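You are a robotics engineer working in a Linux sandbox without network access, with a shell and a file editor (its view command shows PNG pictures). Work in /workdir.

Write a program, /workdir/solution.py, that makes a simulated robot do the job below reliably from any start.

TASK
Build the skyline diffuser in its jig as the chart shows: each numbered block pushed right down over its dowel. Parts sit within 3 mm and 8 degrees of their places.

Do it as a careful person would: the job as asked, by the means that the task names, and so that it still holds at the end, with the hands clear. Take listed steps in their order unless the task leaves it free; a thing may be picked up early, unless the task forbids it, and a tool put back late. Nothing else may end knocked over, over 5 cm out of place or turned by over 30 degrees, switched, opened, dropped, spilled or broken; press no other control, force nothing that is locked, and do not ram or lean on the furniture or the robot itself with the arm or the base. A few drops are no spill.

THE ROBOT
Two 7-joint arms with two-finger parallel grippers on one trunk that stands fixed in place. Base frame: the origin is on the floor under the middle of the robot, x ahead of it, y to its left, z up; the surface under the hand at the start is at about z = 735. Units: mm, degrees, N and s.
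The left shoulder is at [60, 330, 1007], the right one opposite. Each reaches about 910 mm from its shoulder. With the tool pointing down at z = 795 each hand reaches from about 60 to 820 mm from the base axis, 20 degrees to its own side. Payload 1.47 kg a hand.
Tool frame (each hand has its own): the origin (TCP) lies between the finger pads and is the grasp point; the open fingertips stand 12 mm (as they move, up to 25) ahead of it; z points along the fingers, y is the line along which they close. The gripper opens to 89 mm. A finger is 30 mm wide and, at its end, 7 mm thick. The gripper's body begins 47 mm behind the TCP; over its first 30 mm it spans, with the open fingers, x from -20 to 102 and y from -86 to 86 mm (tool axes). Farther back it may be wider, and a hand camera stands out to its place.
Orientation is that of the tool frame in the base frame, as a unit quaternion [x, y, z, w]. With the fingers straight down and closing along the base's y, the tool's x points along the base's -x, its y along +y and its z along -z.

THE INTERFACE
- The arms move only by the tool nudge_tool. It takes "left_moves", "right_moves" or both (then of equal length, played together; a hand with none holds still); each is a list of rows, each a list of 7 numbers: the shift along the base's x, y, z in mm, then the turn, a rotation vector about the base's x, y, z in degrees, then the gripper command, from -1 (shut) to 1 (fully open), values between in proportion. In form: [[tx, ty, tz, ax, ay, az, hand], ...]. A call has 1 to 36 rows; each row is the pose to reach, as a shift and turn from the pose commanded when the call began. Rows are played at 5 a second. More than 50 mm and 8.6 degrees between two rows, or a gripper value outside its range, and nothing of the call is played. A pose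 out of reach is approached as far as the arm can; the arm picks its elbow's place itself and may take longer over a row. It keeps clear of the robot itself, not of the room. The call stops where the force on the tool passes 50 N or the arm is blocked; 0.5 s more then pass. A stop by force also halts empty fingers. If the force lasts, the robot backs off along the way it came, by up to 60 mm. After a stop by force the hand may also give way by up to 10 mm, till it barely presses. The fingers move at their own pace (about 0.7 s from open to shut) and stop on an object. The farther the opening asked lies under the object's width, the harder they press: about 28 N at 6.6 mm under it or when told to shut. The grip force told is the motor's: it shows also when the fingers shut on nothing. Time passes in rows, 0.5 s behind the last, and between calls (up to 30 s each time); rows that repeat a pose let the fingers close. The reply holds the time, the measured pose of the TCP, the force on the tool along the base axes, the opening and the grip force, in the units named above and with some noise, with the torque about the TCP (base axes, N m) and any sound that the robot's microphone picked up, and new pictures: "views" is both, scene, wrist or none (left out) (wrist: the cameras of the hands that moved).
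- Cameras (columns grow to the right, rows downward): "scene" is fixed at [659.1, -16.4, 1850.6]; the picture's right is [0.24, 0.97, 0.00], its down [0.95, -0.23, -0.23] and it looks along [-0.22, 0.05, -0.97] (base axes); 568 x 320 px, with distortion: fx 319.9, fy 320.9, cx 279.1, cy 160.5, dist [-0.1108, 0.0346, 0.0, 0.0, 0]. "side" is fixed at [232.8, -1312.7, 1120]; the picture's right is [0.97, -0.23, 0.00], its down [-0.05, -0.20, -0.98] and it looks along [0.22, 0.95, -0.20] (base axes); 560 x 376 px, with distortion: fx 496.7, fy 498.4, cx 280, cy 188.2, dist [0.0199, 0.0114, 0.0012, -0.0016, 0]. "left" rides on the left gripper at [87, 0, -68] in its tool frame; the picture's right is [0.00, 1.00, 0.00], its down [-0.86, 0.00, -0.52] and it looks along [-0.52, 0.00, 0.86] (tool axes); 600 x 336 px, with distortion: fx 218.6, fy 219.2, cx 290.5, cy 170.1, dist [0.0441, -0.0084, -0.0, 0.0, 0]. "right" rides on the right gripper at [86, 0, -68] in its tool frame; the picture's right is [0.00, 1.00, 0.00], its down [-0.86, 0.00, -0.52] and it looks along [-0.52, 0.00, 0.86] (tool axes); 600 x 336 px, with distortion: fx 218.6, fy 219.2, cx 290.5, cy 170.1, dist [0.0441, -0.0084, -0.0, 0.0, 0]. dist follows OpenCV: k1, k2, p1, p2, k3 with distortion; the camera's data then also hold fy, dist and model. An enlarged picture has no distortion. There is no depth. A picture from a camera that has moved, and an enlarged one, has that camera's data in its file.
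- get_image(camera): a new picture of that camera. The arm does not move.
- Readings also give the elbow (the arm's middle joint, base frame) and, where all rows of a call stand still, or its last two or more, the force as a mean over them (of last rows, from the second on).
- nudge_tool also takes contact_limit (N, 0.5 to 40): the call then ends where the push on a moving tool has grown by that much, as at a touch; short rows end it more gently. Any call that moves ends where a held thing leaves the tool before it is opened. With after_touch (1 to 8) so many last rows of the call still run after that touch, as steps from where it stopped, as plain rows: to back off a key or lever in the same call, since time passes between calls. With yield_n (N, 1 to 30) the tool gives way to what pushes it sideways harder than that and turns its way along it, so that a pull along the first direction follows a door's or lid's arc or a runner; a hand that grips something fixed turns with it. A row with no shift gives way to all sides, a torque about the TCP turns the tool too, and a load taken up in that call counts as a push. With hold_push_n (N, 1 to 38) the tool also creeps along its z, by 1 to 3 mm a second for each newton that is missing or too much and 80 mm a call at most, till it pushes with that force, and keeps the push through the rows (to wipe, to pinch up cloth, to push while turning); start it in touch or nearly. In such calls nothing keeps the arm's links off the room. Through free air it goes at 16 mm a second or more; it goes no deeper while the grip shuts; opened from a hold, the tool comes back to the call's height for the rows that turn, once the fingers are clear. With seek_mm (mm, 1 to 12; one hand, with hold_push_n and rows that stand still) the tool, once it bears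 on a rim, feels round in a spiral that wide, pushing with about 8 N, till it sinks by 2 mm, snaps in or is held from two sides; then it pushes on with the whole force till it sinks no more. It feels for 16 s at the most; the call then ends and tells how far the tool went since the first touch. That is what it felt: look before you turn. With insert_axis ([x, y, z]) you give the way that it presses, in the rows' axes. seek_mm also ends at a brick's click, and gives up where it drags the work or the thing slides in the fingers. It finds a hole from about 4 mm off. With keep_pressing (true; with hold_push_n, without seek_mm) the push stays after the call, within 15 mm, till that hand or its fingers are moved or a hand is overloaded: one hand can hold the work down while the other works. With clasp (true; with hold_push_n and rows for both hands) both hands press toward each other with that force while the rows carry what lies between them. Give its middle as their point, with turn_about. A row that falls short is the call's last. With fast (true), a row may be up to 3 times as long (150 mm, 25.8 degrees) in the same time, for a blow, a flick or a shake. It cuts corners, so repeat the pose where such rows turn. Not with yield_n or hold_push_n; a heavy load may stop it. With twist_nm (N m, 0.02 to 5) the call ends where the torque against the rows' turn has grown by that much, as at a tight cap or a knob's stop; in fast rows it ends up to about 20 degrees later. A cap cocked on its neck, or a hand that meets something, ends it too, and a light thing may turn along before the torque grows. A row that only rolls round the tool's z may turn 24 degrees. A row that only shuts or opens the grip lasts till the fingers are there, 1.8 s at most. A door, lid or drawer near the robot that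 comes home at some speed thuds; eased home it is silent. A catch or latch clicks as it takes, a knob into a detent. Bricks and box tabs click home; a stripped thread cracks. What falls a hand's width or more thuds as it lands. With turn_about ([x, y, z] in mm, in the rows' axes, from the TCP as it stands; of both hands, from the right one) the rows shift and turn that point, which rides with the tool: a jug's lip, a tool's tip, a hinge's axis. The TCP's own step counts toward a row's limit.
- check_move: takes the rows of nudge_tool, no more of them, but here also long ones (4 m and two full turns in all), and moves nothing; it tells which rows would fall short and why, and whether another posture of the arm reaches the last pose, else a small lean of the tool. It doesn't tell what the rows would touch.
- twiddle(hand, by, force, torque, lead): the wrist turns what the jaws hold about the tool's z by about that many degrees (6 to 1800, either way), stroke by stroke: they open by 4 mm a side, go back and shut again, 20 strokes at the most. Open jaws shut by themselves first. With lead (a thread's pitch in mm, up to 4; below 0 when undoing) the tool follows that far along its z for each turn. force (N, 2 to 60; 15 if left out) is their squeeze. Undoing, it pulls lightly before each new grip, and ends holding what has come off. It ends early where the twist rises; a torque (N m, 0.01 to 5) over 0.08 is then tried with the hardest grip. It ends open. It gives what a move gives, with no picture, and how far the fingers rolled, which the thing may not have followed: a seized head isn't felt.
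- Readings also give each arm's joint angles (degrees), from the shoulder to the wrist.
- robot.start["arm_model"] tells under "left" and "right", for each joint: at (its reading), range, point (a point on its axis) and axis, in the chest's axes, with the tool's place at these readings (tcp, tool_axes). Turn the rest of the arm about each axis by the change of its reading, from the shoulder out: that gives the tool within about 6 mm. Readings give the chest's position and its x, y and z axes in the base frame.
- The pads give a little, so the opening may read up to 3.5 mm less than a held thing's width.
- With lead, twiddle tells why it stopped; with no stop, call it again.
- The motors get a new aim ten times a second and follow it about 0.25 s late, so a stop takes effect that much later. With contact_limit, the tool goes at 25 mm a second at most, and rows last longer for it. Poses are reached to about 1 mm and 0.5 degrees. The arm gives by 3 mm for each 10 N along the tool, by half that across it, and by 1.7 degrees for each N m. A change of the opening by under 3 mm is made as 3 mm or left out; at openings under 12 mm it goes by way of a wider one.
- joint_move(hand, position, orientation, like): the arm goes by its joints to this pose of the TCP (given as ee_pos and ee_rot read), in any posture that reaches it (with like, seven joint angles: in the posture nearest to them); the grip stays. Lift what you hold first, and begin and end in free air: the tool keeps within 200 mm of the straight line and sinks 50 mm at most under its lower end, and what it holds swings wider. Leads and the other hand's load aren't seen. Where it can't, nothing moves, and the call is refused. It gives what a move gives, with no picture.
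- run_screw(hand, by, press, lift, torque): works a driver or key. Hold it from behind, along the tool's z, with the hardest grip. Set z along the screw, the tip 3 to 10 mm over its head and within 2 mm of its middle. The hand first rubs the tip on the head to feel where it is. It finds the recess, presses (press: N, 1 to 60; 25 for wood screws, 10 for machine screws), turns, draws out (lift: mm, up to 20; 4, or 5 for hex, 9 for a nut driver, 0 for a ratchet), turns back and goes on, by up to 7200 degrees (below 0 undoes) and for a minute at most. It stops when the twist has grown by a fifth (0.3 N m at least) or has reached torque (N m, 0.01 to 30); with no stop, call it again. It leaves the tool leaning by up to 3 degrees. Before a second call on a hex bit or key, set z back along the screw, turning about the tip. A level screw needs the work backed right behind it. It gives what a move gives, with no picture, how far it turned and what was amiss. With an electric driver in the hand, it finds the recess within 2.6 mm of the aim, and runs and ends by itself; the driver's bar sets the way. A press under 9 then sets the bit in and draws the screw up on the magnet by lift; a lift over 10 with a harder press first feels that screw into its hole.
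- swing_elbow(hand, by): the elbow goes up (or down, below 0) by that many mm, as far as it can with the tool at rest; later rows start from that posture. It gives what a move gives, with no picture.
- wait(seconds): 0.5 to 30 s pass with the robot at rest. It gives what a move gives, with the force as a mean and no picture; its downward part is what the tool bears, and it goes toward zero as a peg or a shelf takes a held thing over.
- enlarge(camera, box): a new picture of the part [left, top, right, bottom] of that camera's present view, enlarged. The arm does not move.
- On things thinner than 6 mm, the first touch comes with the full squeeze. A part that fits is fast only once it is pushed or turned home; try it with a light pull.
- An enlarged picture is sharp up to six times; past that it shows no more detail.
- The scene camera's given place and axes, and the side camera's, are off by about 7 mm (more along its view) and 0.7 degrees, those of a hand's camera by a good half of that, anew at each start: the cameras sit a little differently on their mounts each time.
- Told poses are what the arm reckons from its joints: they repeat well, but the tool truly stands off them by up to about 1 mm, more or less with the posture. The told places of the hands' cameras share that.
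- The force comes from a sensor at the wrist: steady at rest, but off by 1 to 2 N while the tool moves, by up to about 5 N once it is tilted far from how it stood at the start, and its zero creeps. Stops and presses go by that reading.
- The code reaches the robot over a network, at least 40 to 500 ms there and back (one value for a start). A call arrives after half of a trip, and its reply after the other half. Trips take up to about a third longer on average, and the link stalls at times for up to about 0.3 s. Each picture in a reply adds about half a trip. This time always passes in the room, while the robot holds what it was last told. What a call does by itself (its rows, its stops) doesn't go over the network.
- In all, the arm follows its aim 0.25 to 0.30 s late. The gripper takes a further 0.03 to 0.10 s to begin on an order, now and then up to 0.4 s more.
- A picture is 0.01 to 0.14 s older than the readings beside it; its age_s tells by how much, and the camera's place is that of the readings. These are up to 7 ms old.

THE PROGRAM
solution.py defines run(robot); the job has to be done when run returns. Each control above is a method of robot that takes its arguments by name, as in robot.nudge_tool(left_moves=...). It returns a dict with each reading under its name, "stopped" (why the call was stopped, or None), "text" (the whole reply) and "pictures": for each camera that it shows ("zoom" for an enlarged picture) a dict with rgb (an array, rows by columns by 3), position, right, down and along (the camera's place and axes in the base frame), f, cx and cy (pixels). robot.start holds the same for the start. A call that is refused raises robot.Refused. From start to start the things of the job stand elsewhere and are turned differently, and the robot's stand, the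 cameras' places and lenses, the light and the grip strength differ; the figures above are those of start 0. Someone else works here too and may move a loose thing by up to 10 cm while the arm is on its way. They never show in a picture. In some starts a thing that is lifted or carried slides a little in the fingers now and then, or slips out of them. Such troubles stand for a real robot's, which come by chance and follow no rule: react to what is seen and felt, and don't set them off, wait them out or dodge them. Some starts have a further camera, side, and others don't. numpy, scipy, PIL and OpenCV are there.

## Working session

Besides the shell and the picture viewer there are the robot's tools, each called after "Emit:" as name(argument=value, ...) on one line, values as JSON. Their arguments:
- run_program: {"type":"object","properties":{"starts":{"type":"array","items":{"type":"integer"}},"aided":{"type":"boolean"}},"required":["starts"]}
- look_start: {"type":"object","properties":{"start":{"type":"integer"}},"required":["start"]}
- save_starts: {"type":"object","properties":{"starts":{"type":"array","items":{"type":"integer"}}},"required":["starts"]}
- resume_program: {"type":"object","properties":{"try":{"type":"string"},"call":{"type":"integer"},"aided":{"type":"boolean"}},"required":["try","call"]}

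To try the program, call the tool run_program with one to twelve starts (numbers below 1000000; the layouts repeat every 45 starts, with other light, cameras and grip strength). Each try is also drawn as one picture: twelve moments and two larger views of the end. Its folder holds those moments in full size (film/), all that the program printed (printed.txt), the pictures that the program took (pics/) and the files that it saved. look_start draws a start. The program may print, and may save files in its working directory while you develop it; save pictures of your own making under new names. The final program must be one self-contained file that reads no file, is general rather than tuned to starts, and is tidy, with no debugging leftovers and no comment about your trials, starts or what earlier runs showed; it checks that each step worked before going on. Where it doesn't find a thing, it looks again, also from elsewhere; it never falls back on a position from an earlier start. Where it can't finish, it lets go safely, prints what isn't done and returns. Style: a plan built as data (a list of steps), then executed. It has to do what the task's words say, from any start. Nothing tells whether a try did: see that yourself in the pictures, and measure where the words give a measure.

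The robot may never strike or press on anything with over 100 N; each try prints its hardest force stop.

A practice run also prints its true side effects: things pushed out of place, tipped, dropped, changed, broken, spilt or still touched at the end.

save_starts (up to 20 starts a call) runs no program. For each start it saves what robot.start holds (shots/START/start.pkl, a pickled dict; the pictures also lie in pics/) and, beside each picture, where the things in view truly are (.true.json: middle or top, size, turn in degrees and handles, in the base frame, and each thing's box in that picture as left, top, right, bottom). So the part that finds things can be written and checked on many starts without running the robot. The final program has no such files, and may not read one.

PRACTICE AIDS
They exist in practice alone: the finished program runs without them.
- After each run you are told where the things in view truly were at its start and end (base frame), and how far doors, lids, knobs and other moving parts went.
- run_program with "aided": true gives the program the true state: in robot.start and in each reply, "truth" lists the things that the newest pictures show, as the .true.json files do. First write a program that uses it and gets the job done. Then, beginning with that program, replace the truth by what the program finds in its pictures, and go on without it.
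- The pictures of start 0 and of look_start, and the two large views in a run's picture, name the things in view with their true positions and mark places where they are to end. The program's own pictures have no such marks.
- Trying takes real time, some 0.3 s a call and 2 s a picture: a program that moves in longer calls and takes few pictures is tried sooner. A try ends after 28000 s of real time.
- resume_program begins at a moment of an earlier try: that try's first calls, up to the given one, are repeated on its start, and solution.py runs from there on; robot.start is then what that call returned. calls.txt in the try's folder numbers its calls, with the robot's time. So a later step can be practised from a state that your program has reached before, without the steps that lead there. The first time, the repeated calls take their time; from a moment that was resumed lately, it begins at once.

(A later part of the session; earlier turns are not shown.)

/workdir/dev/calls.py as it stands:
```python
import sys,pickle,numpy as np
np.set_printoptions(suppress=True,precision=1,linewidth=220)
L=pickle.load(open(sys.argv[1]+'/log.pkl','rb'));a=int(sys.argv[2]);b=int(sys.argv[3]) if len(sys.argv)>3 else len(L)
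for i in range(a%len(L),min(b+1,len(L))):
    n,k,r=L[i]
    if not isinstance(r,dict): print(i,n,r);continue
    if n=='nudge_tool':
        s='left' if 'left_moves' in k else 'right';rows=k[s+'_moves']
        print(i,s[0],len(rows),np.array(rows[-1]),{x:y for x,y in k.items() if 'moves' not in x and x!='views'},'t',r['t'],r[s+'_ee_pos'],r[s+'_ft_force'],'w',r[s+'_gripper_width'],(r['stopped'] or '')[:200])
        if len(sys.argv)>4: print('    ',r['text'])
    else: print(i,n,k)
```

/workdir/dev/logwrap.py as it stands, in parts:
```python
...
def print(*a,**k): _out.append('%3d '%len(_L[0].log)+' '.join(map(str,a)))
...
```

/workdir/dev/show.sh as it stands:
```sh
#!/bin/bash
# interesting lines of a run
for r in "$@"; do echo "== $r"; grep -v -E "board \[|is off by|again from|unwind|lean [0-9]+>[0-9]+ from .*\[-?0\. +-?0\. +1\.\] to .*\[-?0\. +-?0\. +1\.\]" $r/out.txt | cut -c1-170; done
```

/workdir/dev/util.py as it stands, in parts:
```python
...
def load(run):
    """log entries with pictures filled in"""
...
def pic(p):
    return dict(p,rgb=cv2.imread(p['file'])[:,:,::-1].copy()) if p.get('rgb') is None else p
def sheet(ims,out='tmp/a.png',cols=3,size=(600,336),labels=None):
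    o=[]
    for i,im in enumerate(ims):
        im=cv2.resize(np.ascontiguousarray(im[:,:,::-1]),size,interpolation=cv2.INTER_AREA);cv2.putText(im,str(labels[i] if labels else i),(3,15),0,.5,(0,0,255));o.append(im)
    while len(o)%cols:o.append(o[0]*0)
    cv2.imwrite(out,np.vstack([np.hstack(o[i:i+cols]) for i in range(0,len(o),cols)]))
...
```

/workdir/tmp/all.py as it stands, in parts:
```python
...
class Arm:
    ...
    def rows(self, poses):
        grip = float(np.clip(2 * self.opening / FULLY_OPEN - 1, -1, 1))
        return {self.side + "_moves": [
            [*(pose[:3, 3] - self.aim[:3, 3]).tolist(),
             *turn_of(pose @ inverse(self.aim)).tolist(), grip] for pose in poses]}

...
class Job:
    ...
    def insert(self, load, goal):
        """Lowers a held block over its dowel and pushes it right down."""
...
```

View /workdir/tmp/a.png

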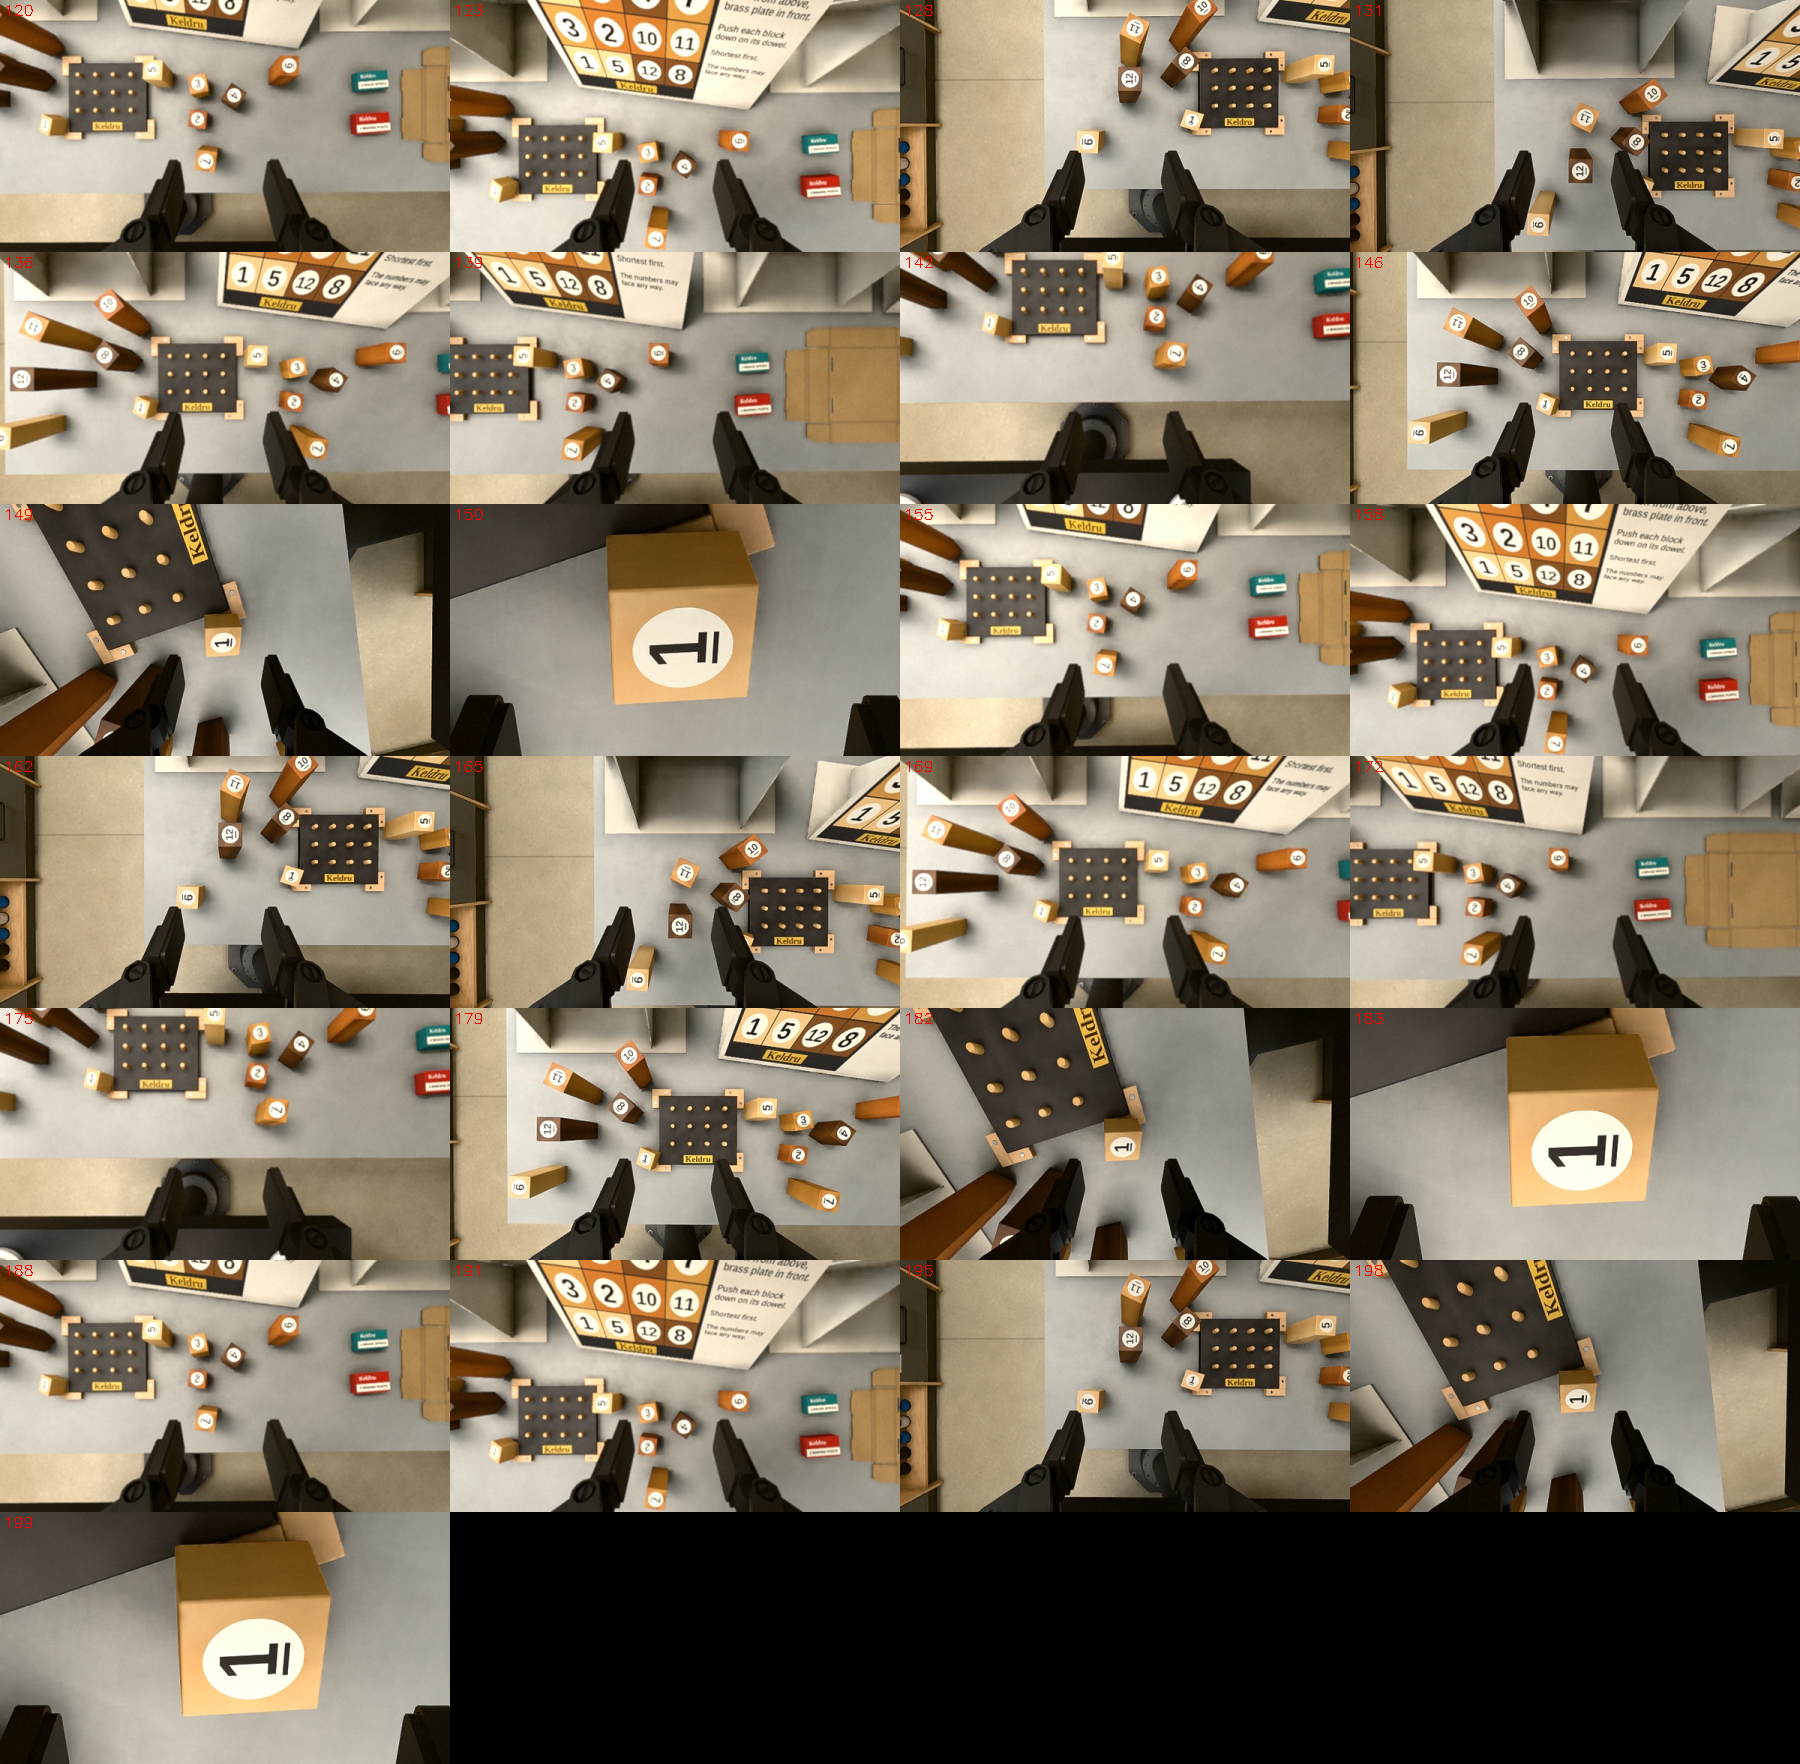

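```bash
cd /workdir && cat > tmp/f1.py <<'E'
import sys;sys.path.insert(0,'dev')
from util import *
ims=[]
for r in ('runs/019_start29','runs/019_start30','runs/019_start35'):
    f=sorted(glob.glob(r+'/fallen*.pkl'))[-1];d=pickle.load(open(f,'rb'))
    V=d['views'];print(r,len(V),d['n'],d['room']['board'][:3,3],sorted(d['room']['seated']),{k:v[:3,3].round() for k,v in d['after'].items() if k not in d['room']['seated']})
    for v in [V[1],V[3]]+V[d['n']:][:2]: ims.append(cv2.imdecode(v['rgb'],1))
sheet(ims,cols=4,size=(480,268))
E
python3 tmp/f1.py
```

```text
runs/019_start29 16 10 [566.63615111 -19.10222565 747.31365151] [1, 2, 3, 4, 5, 6, 7, 8, 9] {12: array([548., 181., 805.]), 11: array([685., 313., 800.]), 10: array([682., 118., 760.])}
runs/019_start30 15 10 [516.94019132 -18.44904988 746.94791778] [1, 2, 3, 4, 5, 6, 7, 8, 9] {12: array([512., 147., 805.]), 11: array([642., 342., 800.]), 10: array([675.,  59., 755.])}
runs/019_start35 17 10 [665.18727037 -69.24471745 747.08756099] [1] {5: array([ 702., -236.,  770.]), 4: array([ 583., -383.,  765.]), 6: array([ 716., -456.,  775.]), 7: array([ 513., -218.,  780.]), 3: array([ 636., -476.,  760.]), 12: array([654., 227., 805.]), 9: array([579., 328., 790.]), 10: array([496., 207., 795.]), 11: array([784., 236., 800.]), 8: array([519.,  99., 785.]), 2: array([482., -48., 755.])}
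```

View /workdir/tmp/a.png

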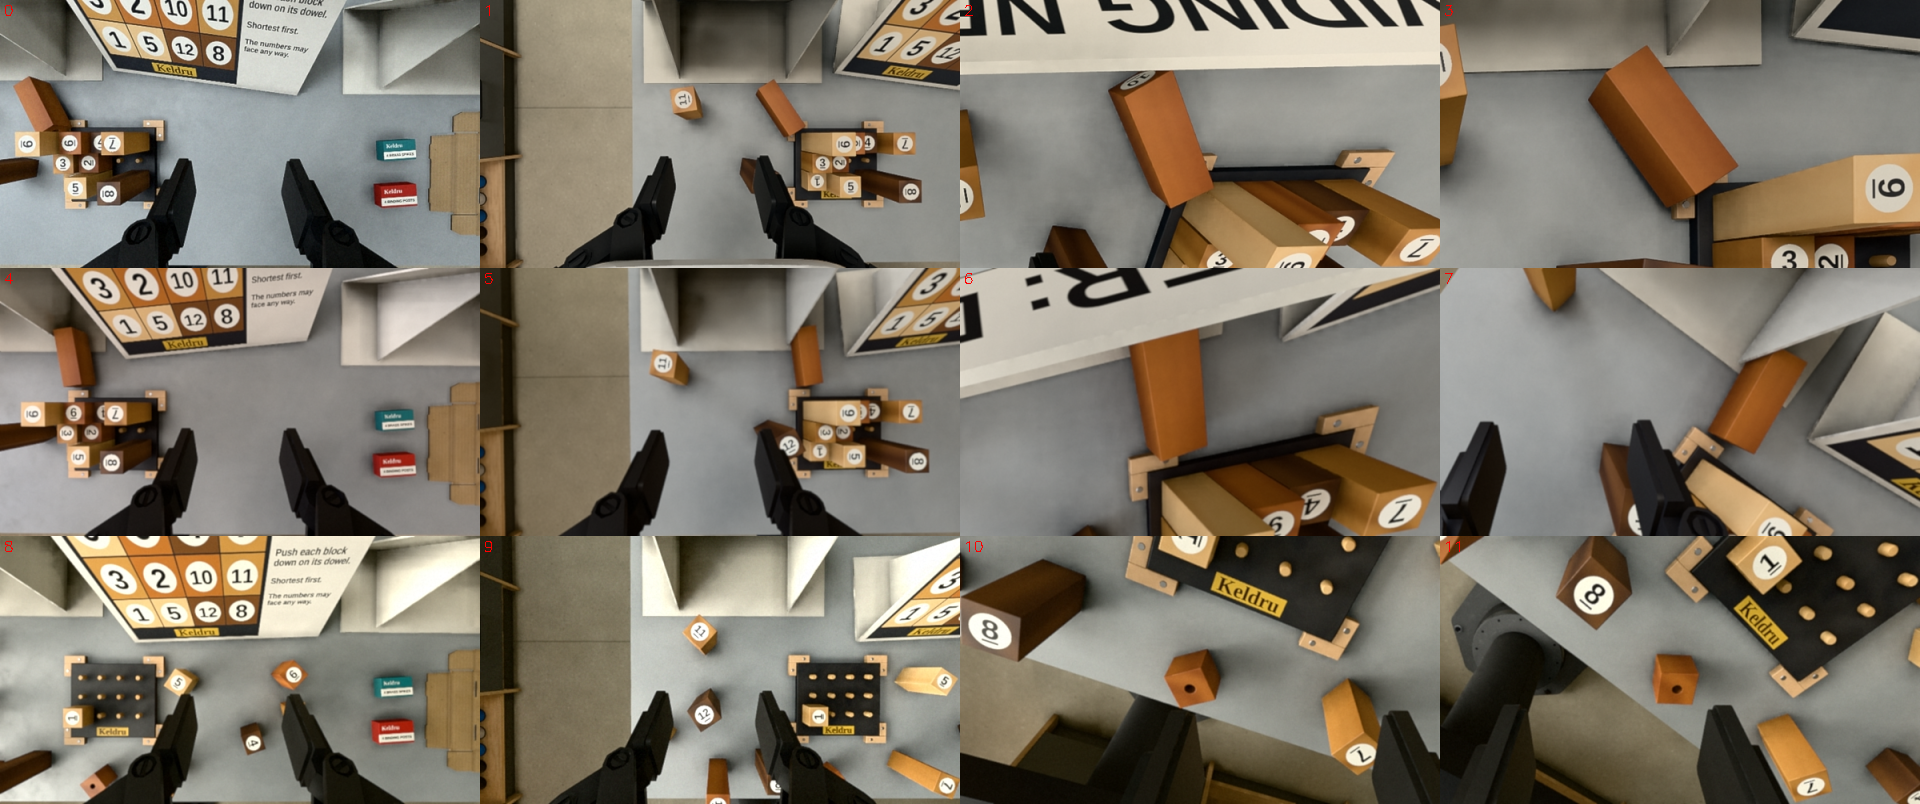

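```bash
cd /workdir && cat > tmp/f2.py <<'E'
import sys,glob,pickle,numpy as np
np.set_printoptions(suppress=True,precision=0,linewidth=220)
for f in sorted(glob.glob('runs/*/log.pkl')):
    try: L=pickle.load(open(f,'rb'))
    except Exception as e: continue
    for i,(n,k,r) in enumerate(L):
        if n=='nudge_tool' and isinstance(r,dict) and r['stopped'] and 'left the tool' in r['stopped']:
            s='left' if 'left_moves' in k else 'right';rows=np.array(k[s+'_moves'])
            prev=[x[2] for x in L[:i] if isinstance(x[2],dict) and s+'_ee_pos' in x[2]][-1]
            print(f[5:-8],i,s[0],r['stopped'][:18],'of',len(rows),'from',np.array(prev[s+'_ee_pos']),'at',np.array(r[s+'_ee_pos']),'goal',np.array(prev[s+'_ee_pos'])+rows[-1,:3],'t',prev['t'],r['t'],{x:y for x,y in k.items() if 'moves' not in x and x!='views'})
E
python3 tmp/f2.py
```

```text
Traceback (most recent call last):
  File "/workdir/tmp/f2.py", line 6, in <module>
    for i,(n,k,r) in enumerate(L):
          ^^^^^^^
ValueError: too many values to unpack (expected 3)
```

```bash
cd /workdir && dev/show.sh runs/019_start28 runs/019_start33 | cut -c1-150
```

```text
== runs/019_start28
 75   slid [-0.1 -0.   5. ] 0.5
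124 Block 4: TEST DROP at [562.0, -253.5, 895.2]
159 FALLEN [4]
181   fit 4 [ 508.4 -258.1  753.4] [-1.    0.01  0.01] up [ 1.   -0.01  0.01] shares 0.82 0.01 -0.11
181   truth 4 [508.0, -259.0, 755.0] yaw -91.0 tilt 90 ERR [0.4 0.9 0. ] lean 90
181 move 4 right cost 1 lean 0>0 from [ 508. -258.  755.] [-1.  0.  0.] to [ 568. -379.  755.] [-1.  0.  0.]
185   as known 0.83 0.00
195   as known 0.89 0.02
195 move 4 right cost 13 lean 45>45 from [ 568. -379.  755.] [-1.  0.  0.] to [ 568. -379.  765.] [0. 0. 1.]
199   as known 0.94 0.00
211 REFUSED joint_move it found no way there; nothing moved
258   disc not seen
260   disc not seen
260   stuck at 73.5
262   disc not seen
264   disc not seen
264   stuck at 73.2
267   disc not seen
269   disc not seen
269   stuck at 72.5
272   disc not seen
274   disc not seen
274   stuck at 72.1
276   disc not seen
278   disc not seen
278   stuck at 72.2
281   disc not seen
283   disc not seen
283   stuck at 71.5
285 Block 6: block 6 did not go down over its dowel
287 Block 6: TEST DROP at [570.8, -24.6, 929.3]
321 FALLEN [6]
343   fit 6 [ 617.9 -187.1  754.4] [ 0.57 -0.82 -0.01] up [-0.04  1.   -0.01] shares 0.87 0.00 -0.12
343   truth 6 [617.0, -188.0, 755.0] yaw -34.0 tilt 90 ERR [0.9 0.9 0. ] lean 90
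343 move 6 right cost 10 lean 15>15 from [ 618. -187.  755.] [ 0.6 -0.8  0. ] to [ 496. -305.  755.] [-1.  0.  0.]
347   as known 0.93 0.00
352 Block 6: TEST DROP at [560.5, -244.0, 874.4]
387 FALLEN [6]
409   fit 6 [ 588.3 -238.4  754.1] [-0.28 -0.96 -0.01] up [-1.   -0.01 -0.01] shares 0.91 0.00 -0.09
409   truth 6 [588.0, -239.0, 755.0] yaw -107.0 tilt 90 ERR [0.3 0.6 0. ] lean 90
409 move 6 right cost 12 lean 45>45 from [ 588. -238.  755.] [-0.3 -1.   0. ] to [ 496. -305.  775.] [0. 0. 1.]
413   as known 0.97 0.00
450 Block 7: TEST DROP at [548.9, -146.6, 901.9]
484 FALLEN [7]
506   fit 7 [ 559.6 -205.6  754. ] [ 0.45 -0.89 -0.01] up [-1.   -0.05 -0.01] shares 0.94 0.00 -0.11
506   truth 7 [559.0, -206.0, 755.0] yaw 141.0 tilt 90 ERR [0.6 0.4 0. ] lean 90
506 move 7 right cost 13 lean 30>60 from [ 560. -206.  755.] [ 0.5 -0.9  0. ] to [ 496. -194.  780.] [0. 0. 1.]
510   as known 0.78 0.02
517   slid [2.7 0.1 1.3] -0.4
622 cpu 45 s, calls 622, test drops 4
== runs/019_start33
 94   seek from 9.9
130   slid [ 1.2 -0.  -0.7] -2.5
130   seek from 9.0
163 Block 6: stopped in row 13 (right hand): the held thing left the tool; the commanded pose is now the measured one
197 FALLEN [6]
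220   fit 6 [ 624.9 -177.2  753.8] [ 0.99 -0.15 -0.01] up [-1.   -0.03 -0.01] shares 0.91 0.02 -0.02
220   truth 6 [624.0, -176.0, 755.0] yaw -167.0 tilt 90 ERR [ 0.9 -1.2  0. ] lean 90
220 move 6 right cost 10 lean 0>0 from [ 625. -177.  755.] [ 1.  -0.2  0. ] to [ 482. -224.  755.] [-0.7  0.7  0. ]
224   as known 0.89 0.00
231   disc not seen
232 Block 6: stopped in row 2 (right hand): the force on the tool passed its limit at 50 N (the readings are from after the stop); the commanded pose 
234 Block 6: TEST DROP at [499.2, -218.1, 818.1]
269 FALLEN [6]
292   fit 6 [ 484.6 -215.4  754.5] [-0.6  0.8 -0. ] up [-0.12  0.99 -0.  ] shares 0.89 0.03 -0.08
292   truth 6 [484.0, -216.0, 755.0] yaw -54.0 tilt 90 ERR [ 0.6  0.6 -0.5] lean 90
292 move 6 right cost 21 lean 45>45 from [ 485. -215.  755.] [-0.6  0.8 -0. ] to [ 482. -224.  775.] [0. 0. 1.]
296   as known 0.99 0.00
370 Block 9: stopped in row 10 (left hand): the held thing left the tool; the commanded pose is now the measured one
409 Block 10: stopped in row 4 (left hand): the held thing left the tool; the commanded pose is now the measured one
434   slid [0.1 0.  0.1] -4.7
436   slid [-0.   0.1 -0.2] 3.6
436   stuck at 59.0
470 Block 12: TEST DROP at [527.5, -14.1, 1020.4]
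506 FALLEN [12]
527   fit 12 [431.4 127.5 758.9] [-0.92  0.39 -0.05] up [-0.12 -0.99 -0.05] shares 0.78 0.00 -0.06
527   truth 12 [431.0, 128.0, 760.0] yaw 90.0 tilt 93 ERR [ 0.4 -0.5 -1.1] lean 93
527 move 12 right cost 14 lean 33>60 from [431. 127. 759.] [-0.9  0.4 -0. ] to [474. 212. 805.] [0. 0. 1.]
533   as known 0.66 0.00
539   slid [ 0.7 -1.2 -1. ] 0.1
564 cpu 46 s, calls 564, test drops 2
```

```bash
cd /workdir && sed -i 's/for i,(n,k,r) in enumerate(L):/for i,(n,k,r) in enumerate([x[:3] for x in L]):/' tmp/f2.py && python3 tmp/f2.py; python3 dev/calls.py runs/019_start28 248 262 | grep -v check_move | cut -c1-260;  python3 dev/calls.py runs/019_start33 221 236 | grep -v check_move | cut -c1-260
```

```text
012_start2 136 r stopped in row 6 ( of 18 from [ 752. -303.  828.] at [ 752. -278.  926.] goal [749.  52. 925.] t 296.3 298.4 {}
013_start2 42 l stopped in row 6 ( of 12 from [671. 261. 779.] at [671. 253. 892.] goal [674.  98. 891.] t 93.5 95.6 {}
015_start13 138 r stopped in row 5 ( of 11 from [ 554. -233.  815.] at [ 561. -213.  903.] goal [609. -80. 902.] t 252.3 254.9 {}
015_start18 65 r stopped in row 9 ( of 11 from [ 446. -195.  775.] at [ 586. -115.  831.] goal [615. -98. 832.] t 139.0 142.3 {}
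018_start12 79 l stopped in row 5 ( of 6 from [523.  43. 911.] at [523.  43. 824.] goal [523.  43. 816.] t 139.4 141.0 {}
018_start12 286 r stopped in row 6 ( of 17 from [ 520. -334.  795.] at [ 520. -290.  872.] goal [524.   2. 871.] t 433.6 436.7 {}
019_start30 198 r stopped in row 5 ( of 17 from [ 626. -351.  810.] at [ 625. -350.  897.] goal [559.  -3. 897.] t 318.7 321.5 {}
019_start32 106 r stopped in row 12  of 15 from [ 418. -201.  775.] at [529. -49. 883.] goal [565.   2. 883.] t 147.7 150.7 {}
019_start33 162 r stopped in row 13  of 17 from [ 520. -298.  808.] at [583. -87. 915.] goal [608.  -0. 916.] t 262.9 266.9 {}
019_start33 369 l stopped in row 10  of 19 from [406. 269. 836.] at [453. 217. 993.] goal [608.  43. 993.] t 556.5 559.8 {}
019_start33 408 l stopped in row 4 ( of 13 from [688.  39. 849.] at [689.  40. 954.] goal [557. -41. 985.] t 614.6 617.1 {}
248 enlarge {'camera': 'right', 'box': [233, 126, 342, 212]}
249 r 3 [ -0.4   1.1 -24.9   0.    0.    0.4   0.3] {} t 397.8 [442.8, -290.8, 859.7] [0.1, -0.3, 0.3] w 57.9 
250 r 12 [ -0.   -0.  -54.9   0.   -0.   -0.    0.3] {'contact_limit': 8} t 400.9 [443.1, -290.9, 804.8] [0.2, -0.2, 0.1] w 57.9 
251 enlarge {'camera': 'right', 'box': [206, 219, 372, 313]}
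252 r 2 [ 0.  0.  0.  0. -0. -0. -1.] {} t 403.3 [443.1, -290.9, 804.9] [0.0, -0.3, 0.1] w 40.0 
253 enlarge {'camera': 'right', 'box': [206, 219, 372, 313]}
254 r 19 [165.3 344.2 108.4  -0.1   0.   37.9  -1. ] {} t 408.6 [607.9, 53.2, 913.4] [0.4, -0.3, -0.8] w 40.0 
255 r 3 [  1.6   1.  -21.    0.    0.    0.   -1. ] {} t 410.0 [610.1, 54.7, 894.6] [-0.4, 0.0, 2.9] w 40.0 
256 r 2 [-0.5 -0.5 -2.2  0.1  0.1  0.1 -1. ] {} t 411.1 [609.8, 54.7, 894.6] [0.0, 0.2, 4.8] w 40.0 
257 enlarge {'camera': 'right', 'box': [207, 220, 372, 312]}
258 r 24 [ -1.7  -1.5 -85.2   0.    0.2   0.1  -1. ] {'contact_limit': 12} t 413.8 [611.2, 57.2, 891.0] [0.3, -0.4, -0.9] w 40.0 stopped in row 7 (right hand): the force on the tool changed by as much as was asked; the commanded pose now lies on the row's line
259 enlarge {'camera': 'right', 'box': [207, 220, 372, 312]}
260 r 2 [ 0.  0. 12.  0.  0. -0. -1.] {} t 415.4 [610.9, 57.5, 904.0] [0.0, -0.3, -0.7] w 40.0 
261 enlarge {'camera': 'right', 'box': [207, 220, 372, 312]}
262 r 25 [ -3.   -4.1 -93.9  -0.8   0.5  -0.4  -1. ] {'contact_limit': 12} t 418.3 [610.2, 56.2, 890.6] [0.2, 0.1, -0.5] w 40.0 stopped in row 9 (right hand): the force on the tool changed by as much as was asked; the commanded pose now lies on the row's line,
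221 r 9 [  40.6    9.9 -123.3   -1.7   30.1  -23.4    0.3] {} t 335.2 [624.6, -177.3, 845.3] [0.3, 0.1, -0.2] w 58.1 
222 enlarge {'camera': 'right', 'box': [0, 0, 600, 336]}
223 enlarge {'camera': 'right', 'box': [132, 39, 445, 293]}
224 r 3 [  0.1   0.  -25.1   0.   -0.   -0.    0.3] {} t 337.2 [625.7, -177.7, 820.2] [0.2, 0.1, -0.1] w 58.1 
225 r 13 [ -0.2   0.2 -55.1   0.   -0.   -0.    0.3] {'contact_limit': 8} t 340.5 [625.0, -177.0, 765.0] [0.1, 0.0, -0.2] w 58.1 
226 r 2 [ 0.  0.  0.  0. -0. -0. -1.] {} t 342.0 [625.1, -177.1, 765.2] [0.1, 0.0, -0.2] w 40.0 
227 r 23 [-142.9  -46.7   28.3    0.    -0.   143.8   -1. ] {} t 347.3 [482.0, -223.9, 793.6] [0.5, 0.1, -0.3] w 40.0 
228 r 2 [ 0.   0.  -3.1 -0.   0.   0.  -1. ] {} t 348.4 [482.4, -223.7, 793.5] [-1.5, -0.2, 6.1] w 40.0 
229 r 2 [-0.3 -0.1 -3.2  0.1 -0.   0.  -1. ] {} t 349.5 [482.6, -223.6, 793.7] [-5.5, -1.3, 13.7] w 40.0 
230 enlarge {'camera': 'right', 'box': [191, 134, 387, 221]}
231 r 2 [ -0.5  -0.2 -10.4   0.1  -0.    0.   -1. ] {} t 351.0 [485.3, -223.7, 790.3] [-0.5, 0.2, 1.1] w 40.0 stopped in row 2 (right hand): the force on the tool passed its limit at 50 N (the readings are from after the stop); the commanded pose is now the me
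232 r 5 [ 14.    4.7  28.    0.    0.1 -14.4   0.1] {} t 352.7 [499.4, -218.0, 818.1] [0.2, 0.2, -0.4] w 49.3 
233 r 2 [ 0  0  0  0  0  0 -1] {} t 354.2 [499.2, -218.1, 818.1] [0.2, 0.1, -0.3] w 0.0 
234 r 6 [  0.    0.  146.9  -0.    0.    0.   -1. ] {} t 356.1 [499.1, -218.4, 965.1] [0.4, 0.0, -0.4] w 0.0 
236 r 22 [ -61.6  -80.3   82.3   33.1  -18.3 -116.8    0.3] {} t 361.3 [437.8, -298.7, 1047.1] [0.2, 1.4, 0.7] w 58.1 
```

```bash
cd /workdir && python3 - <<'E'
import sys;sys.path.insert(0,'dev')
from util import *
ims=[];lab=[]
for r,idx in (('runs/019_start28',(251,253,257,259)),('runs/019_start33',(222,223,230,431,433,435))):
    L=load(r)
    for i in idx:
        if isinstance(L[i][2],dict):
            for p in L[i][2]['pictures'].values(): ims.append(pic(p)['rgb']);lab.append(r[-2:]+':%d'%i)
sheet(ims,cols=4,size=(480,268),labels=lab)
L=load('runs/019_start33')
for i in (222,223,230):
    print(i,[(t['name'][-8:],t['centre'],t['yaw'],t.get('tilt')) for t in L[i][2].get('truth',[]) if 'block' in t['name'] and t['size'][2]==80])
L=load('runs/019_start28')
for i in (251,253,257,259):
    print(i,[(t['name'][-8:],t['centre'],t['yaw'],t.get('tilt')) for t in L[i][2].get('truth',[]) if 'block' in t['name'] and t['size'][2]==80])
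E
```

```text
222 [('er block', [624.0, -176.0, 755.0], -167.0, 90)]
223 [('er block', [624.0, -176.0, 755.0], -167.0, 90)]
230 [('er block', [475.0, -216.0, 755.0], -83.0, 90)]
251 [('er block', [442.0, -292.0, 775.0], -128.0, 0)]
253 [('er block', [442.0, -292.0, 775.0], -128.0, 0)]
257 [('er block', [611.0, 47.0, 844.0], -90.0, 13)]
259 [('er block', [611.0, 47.0, 843.0], -90.0, 19)]
```

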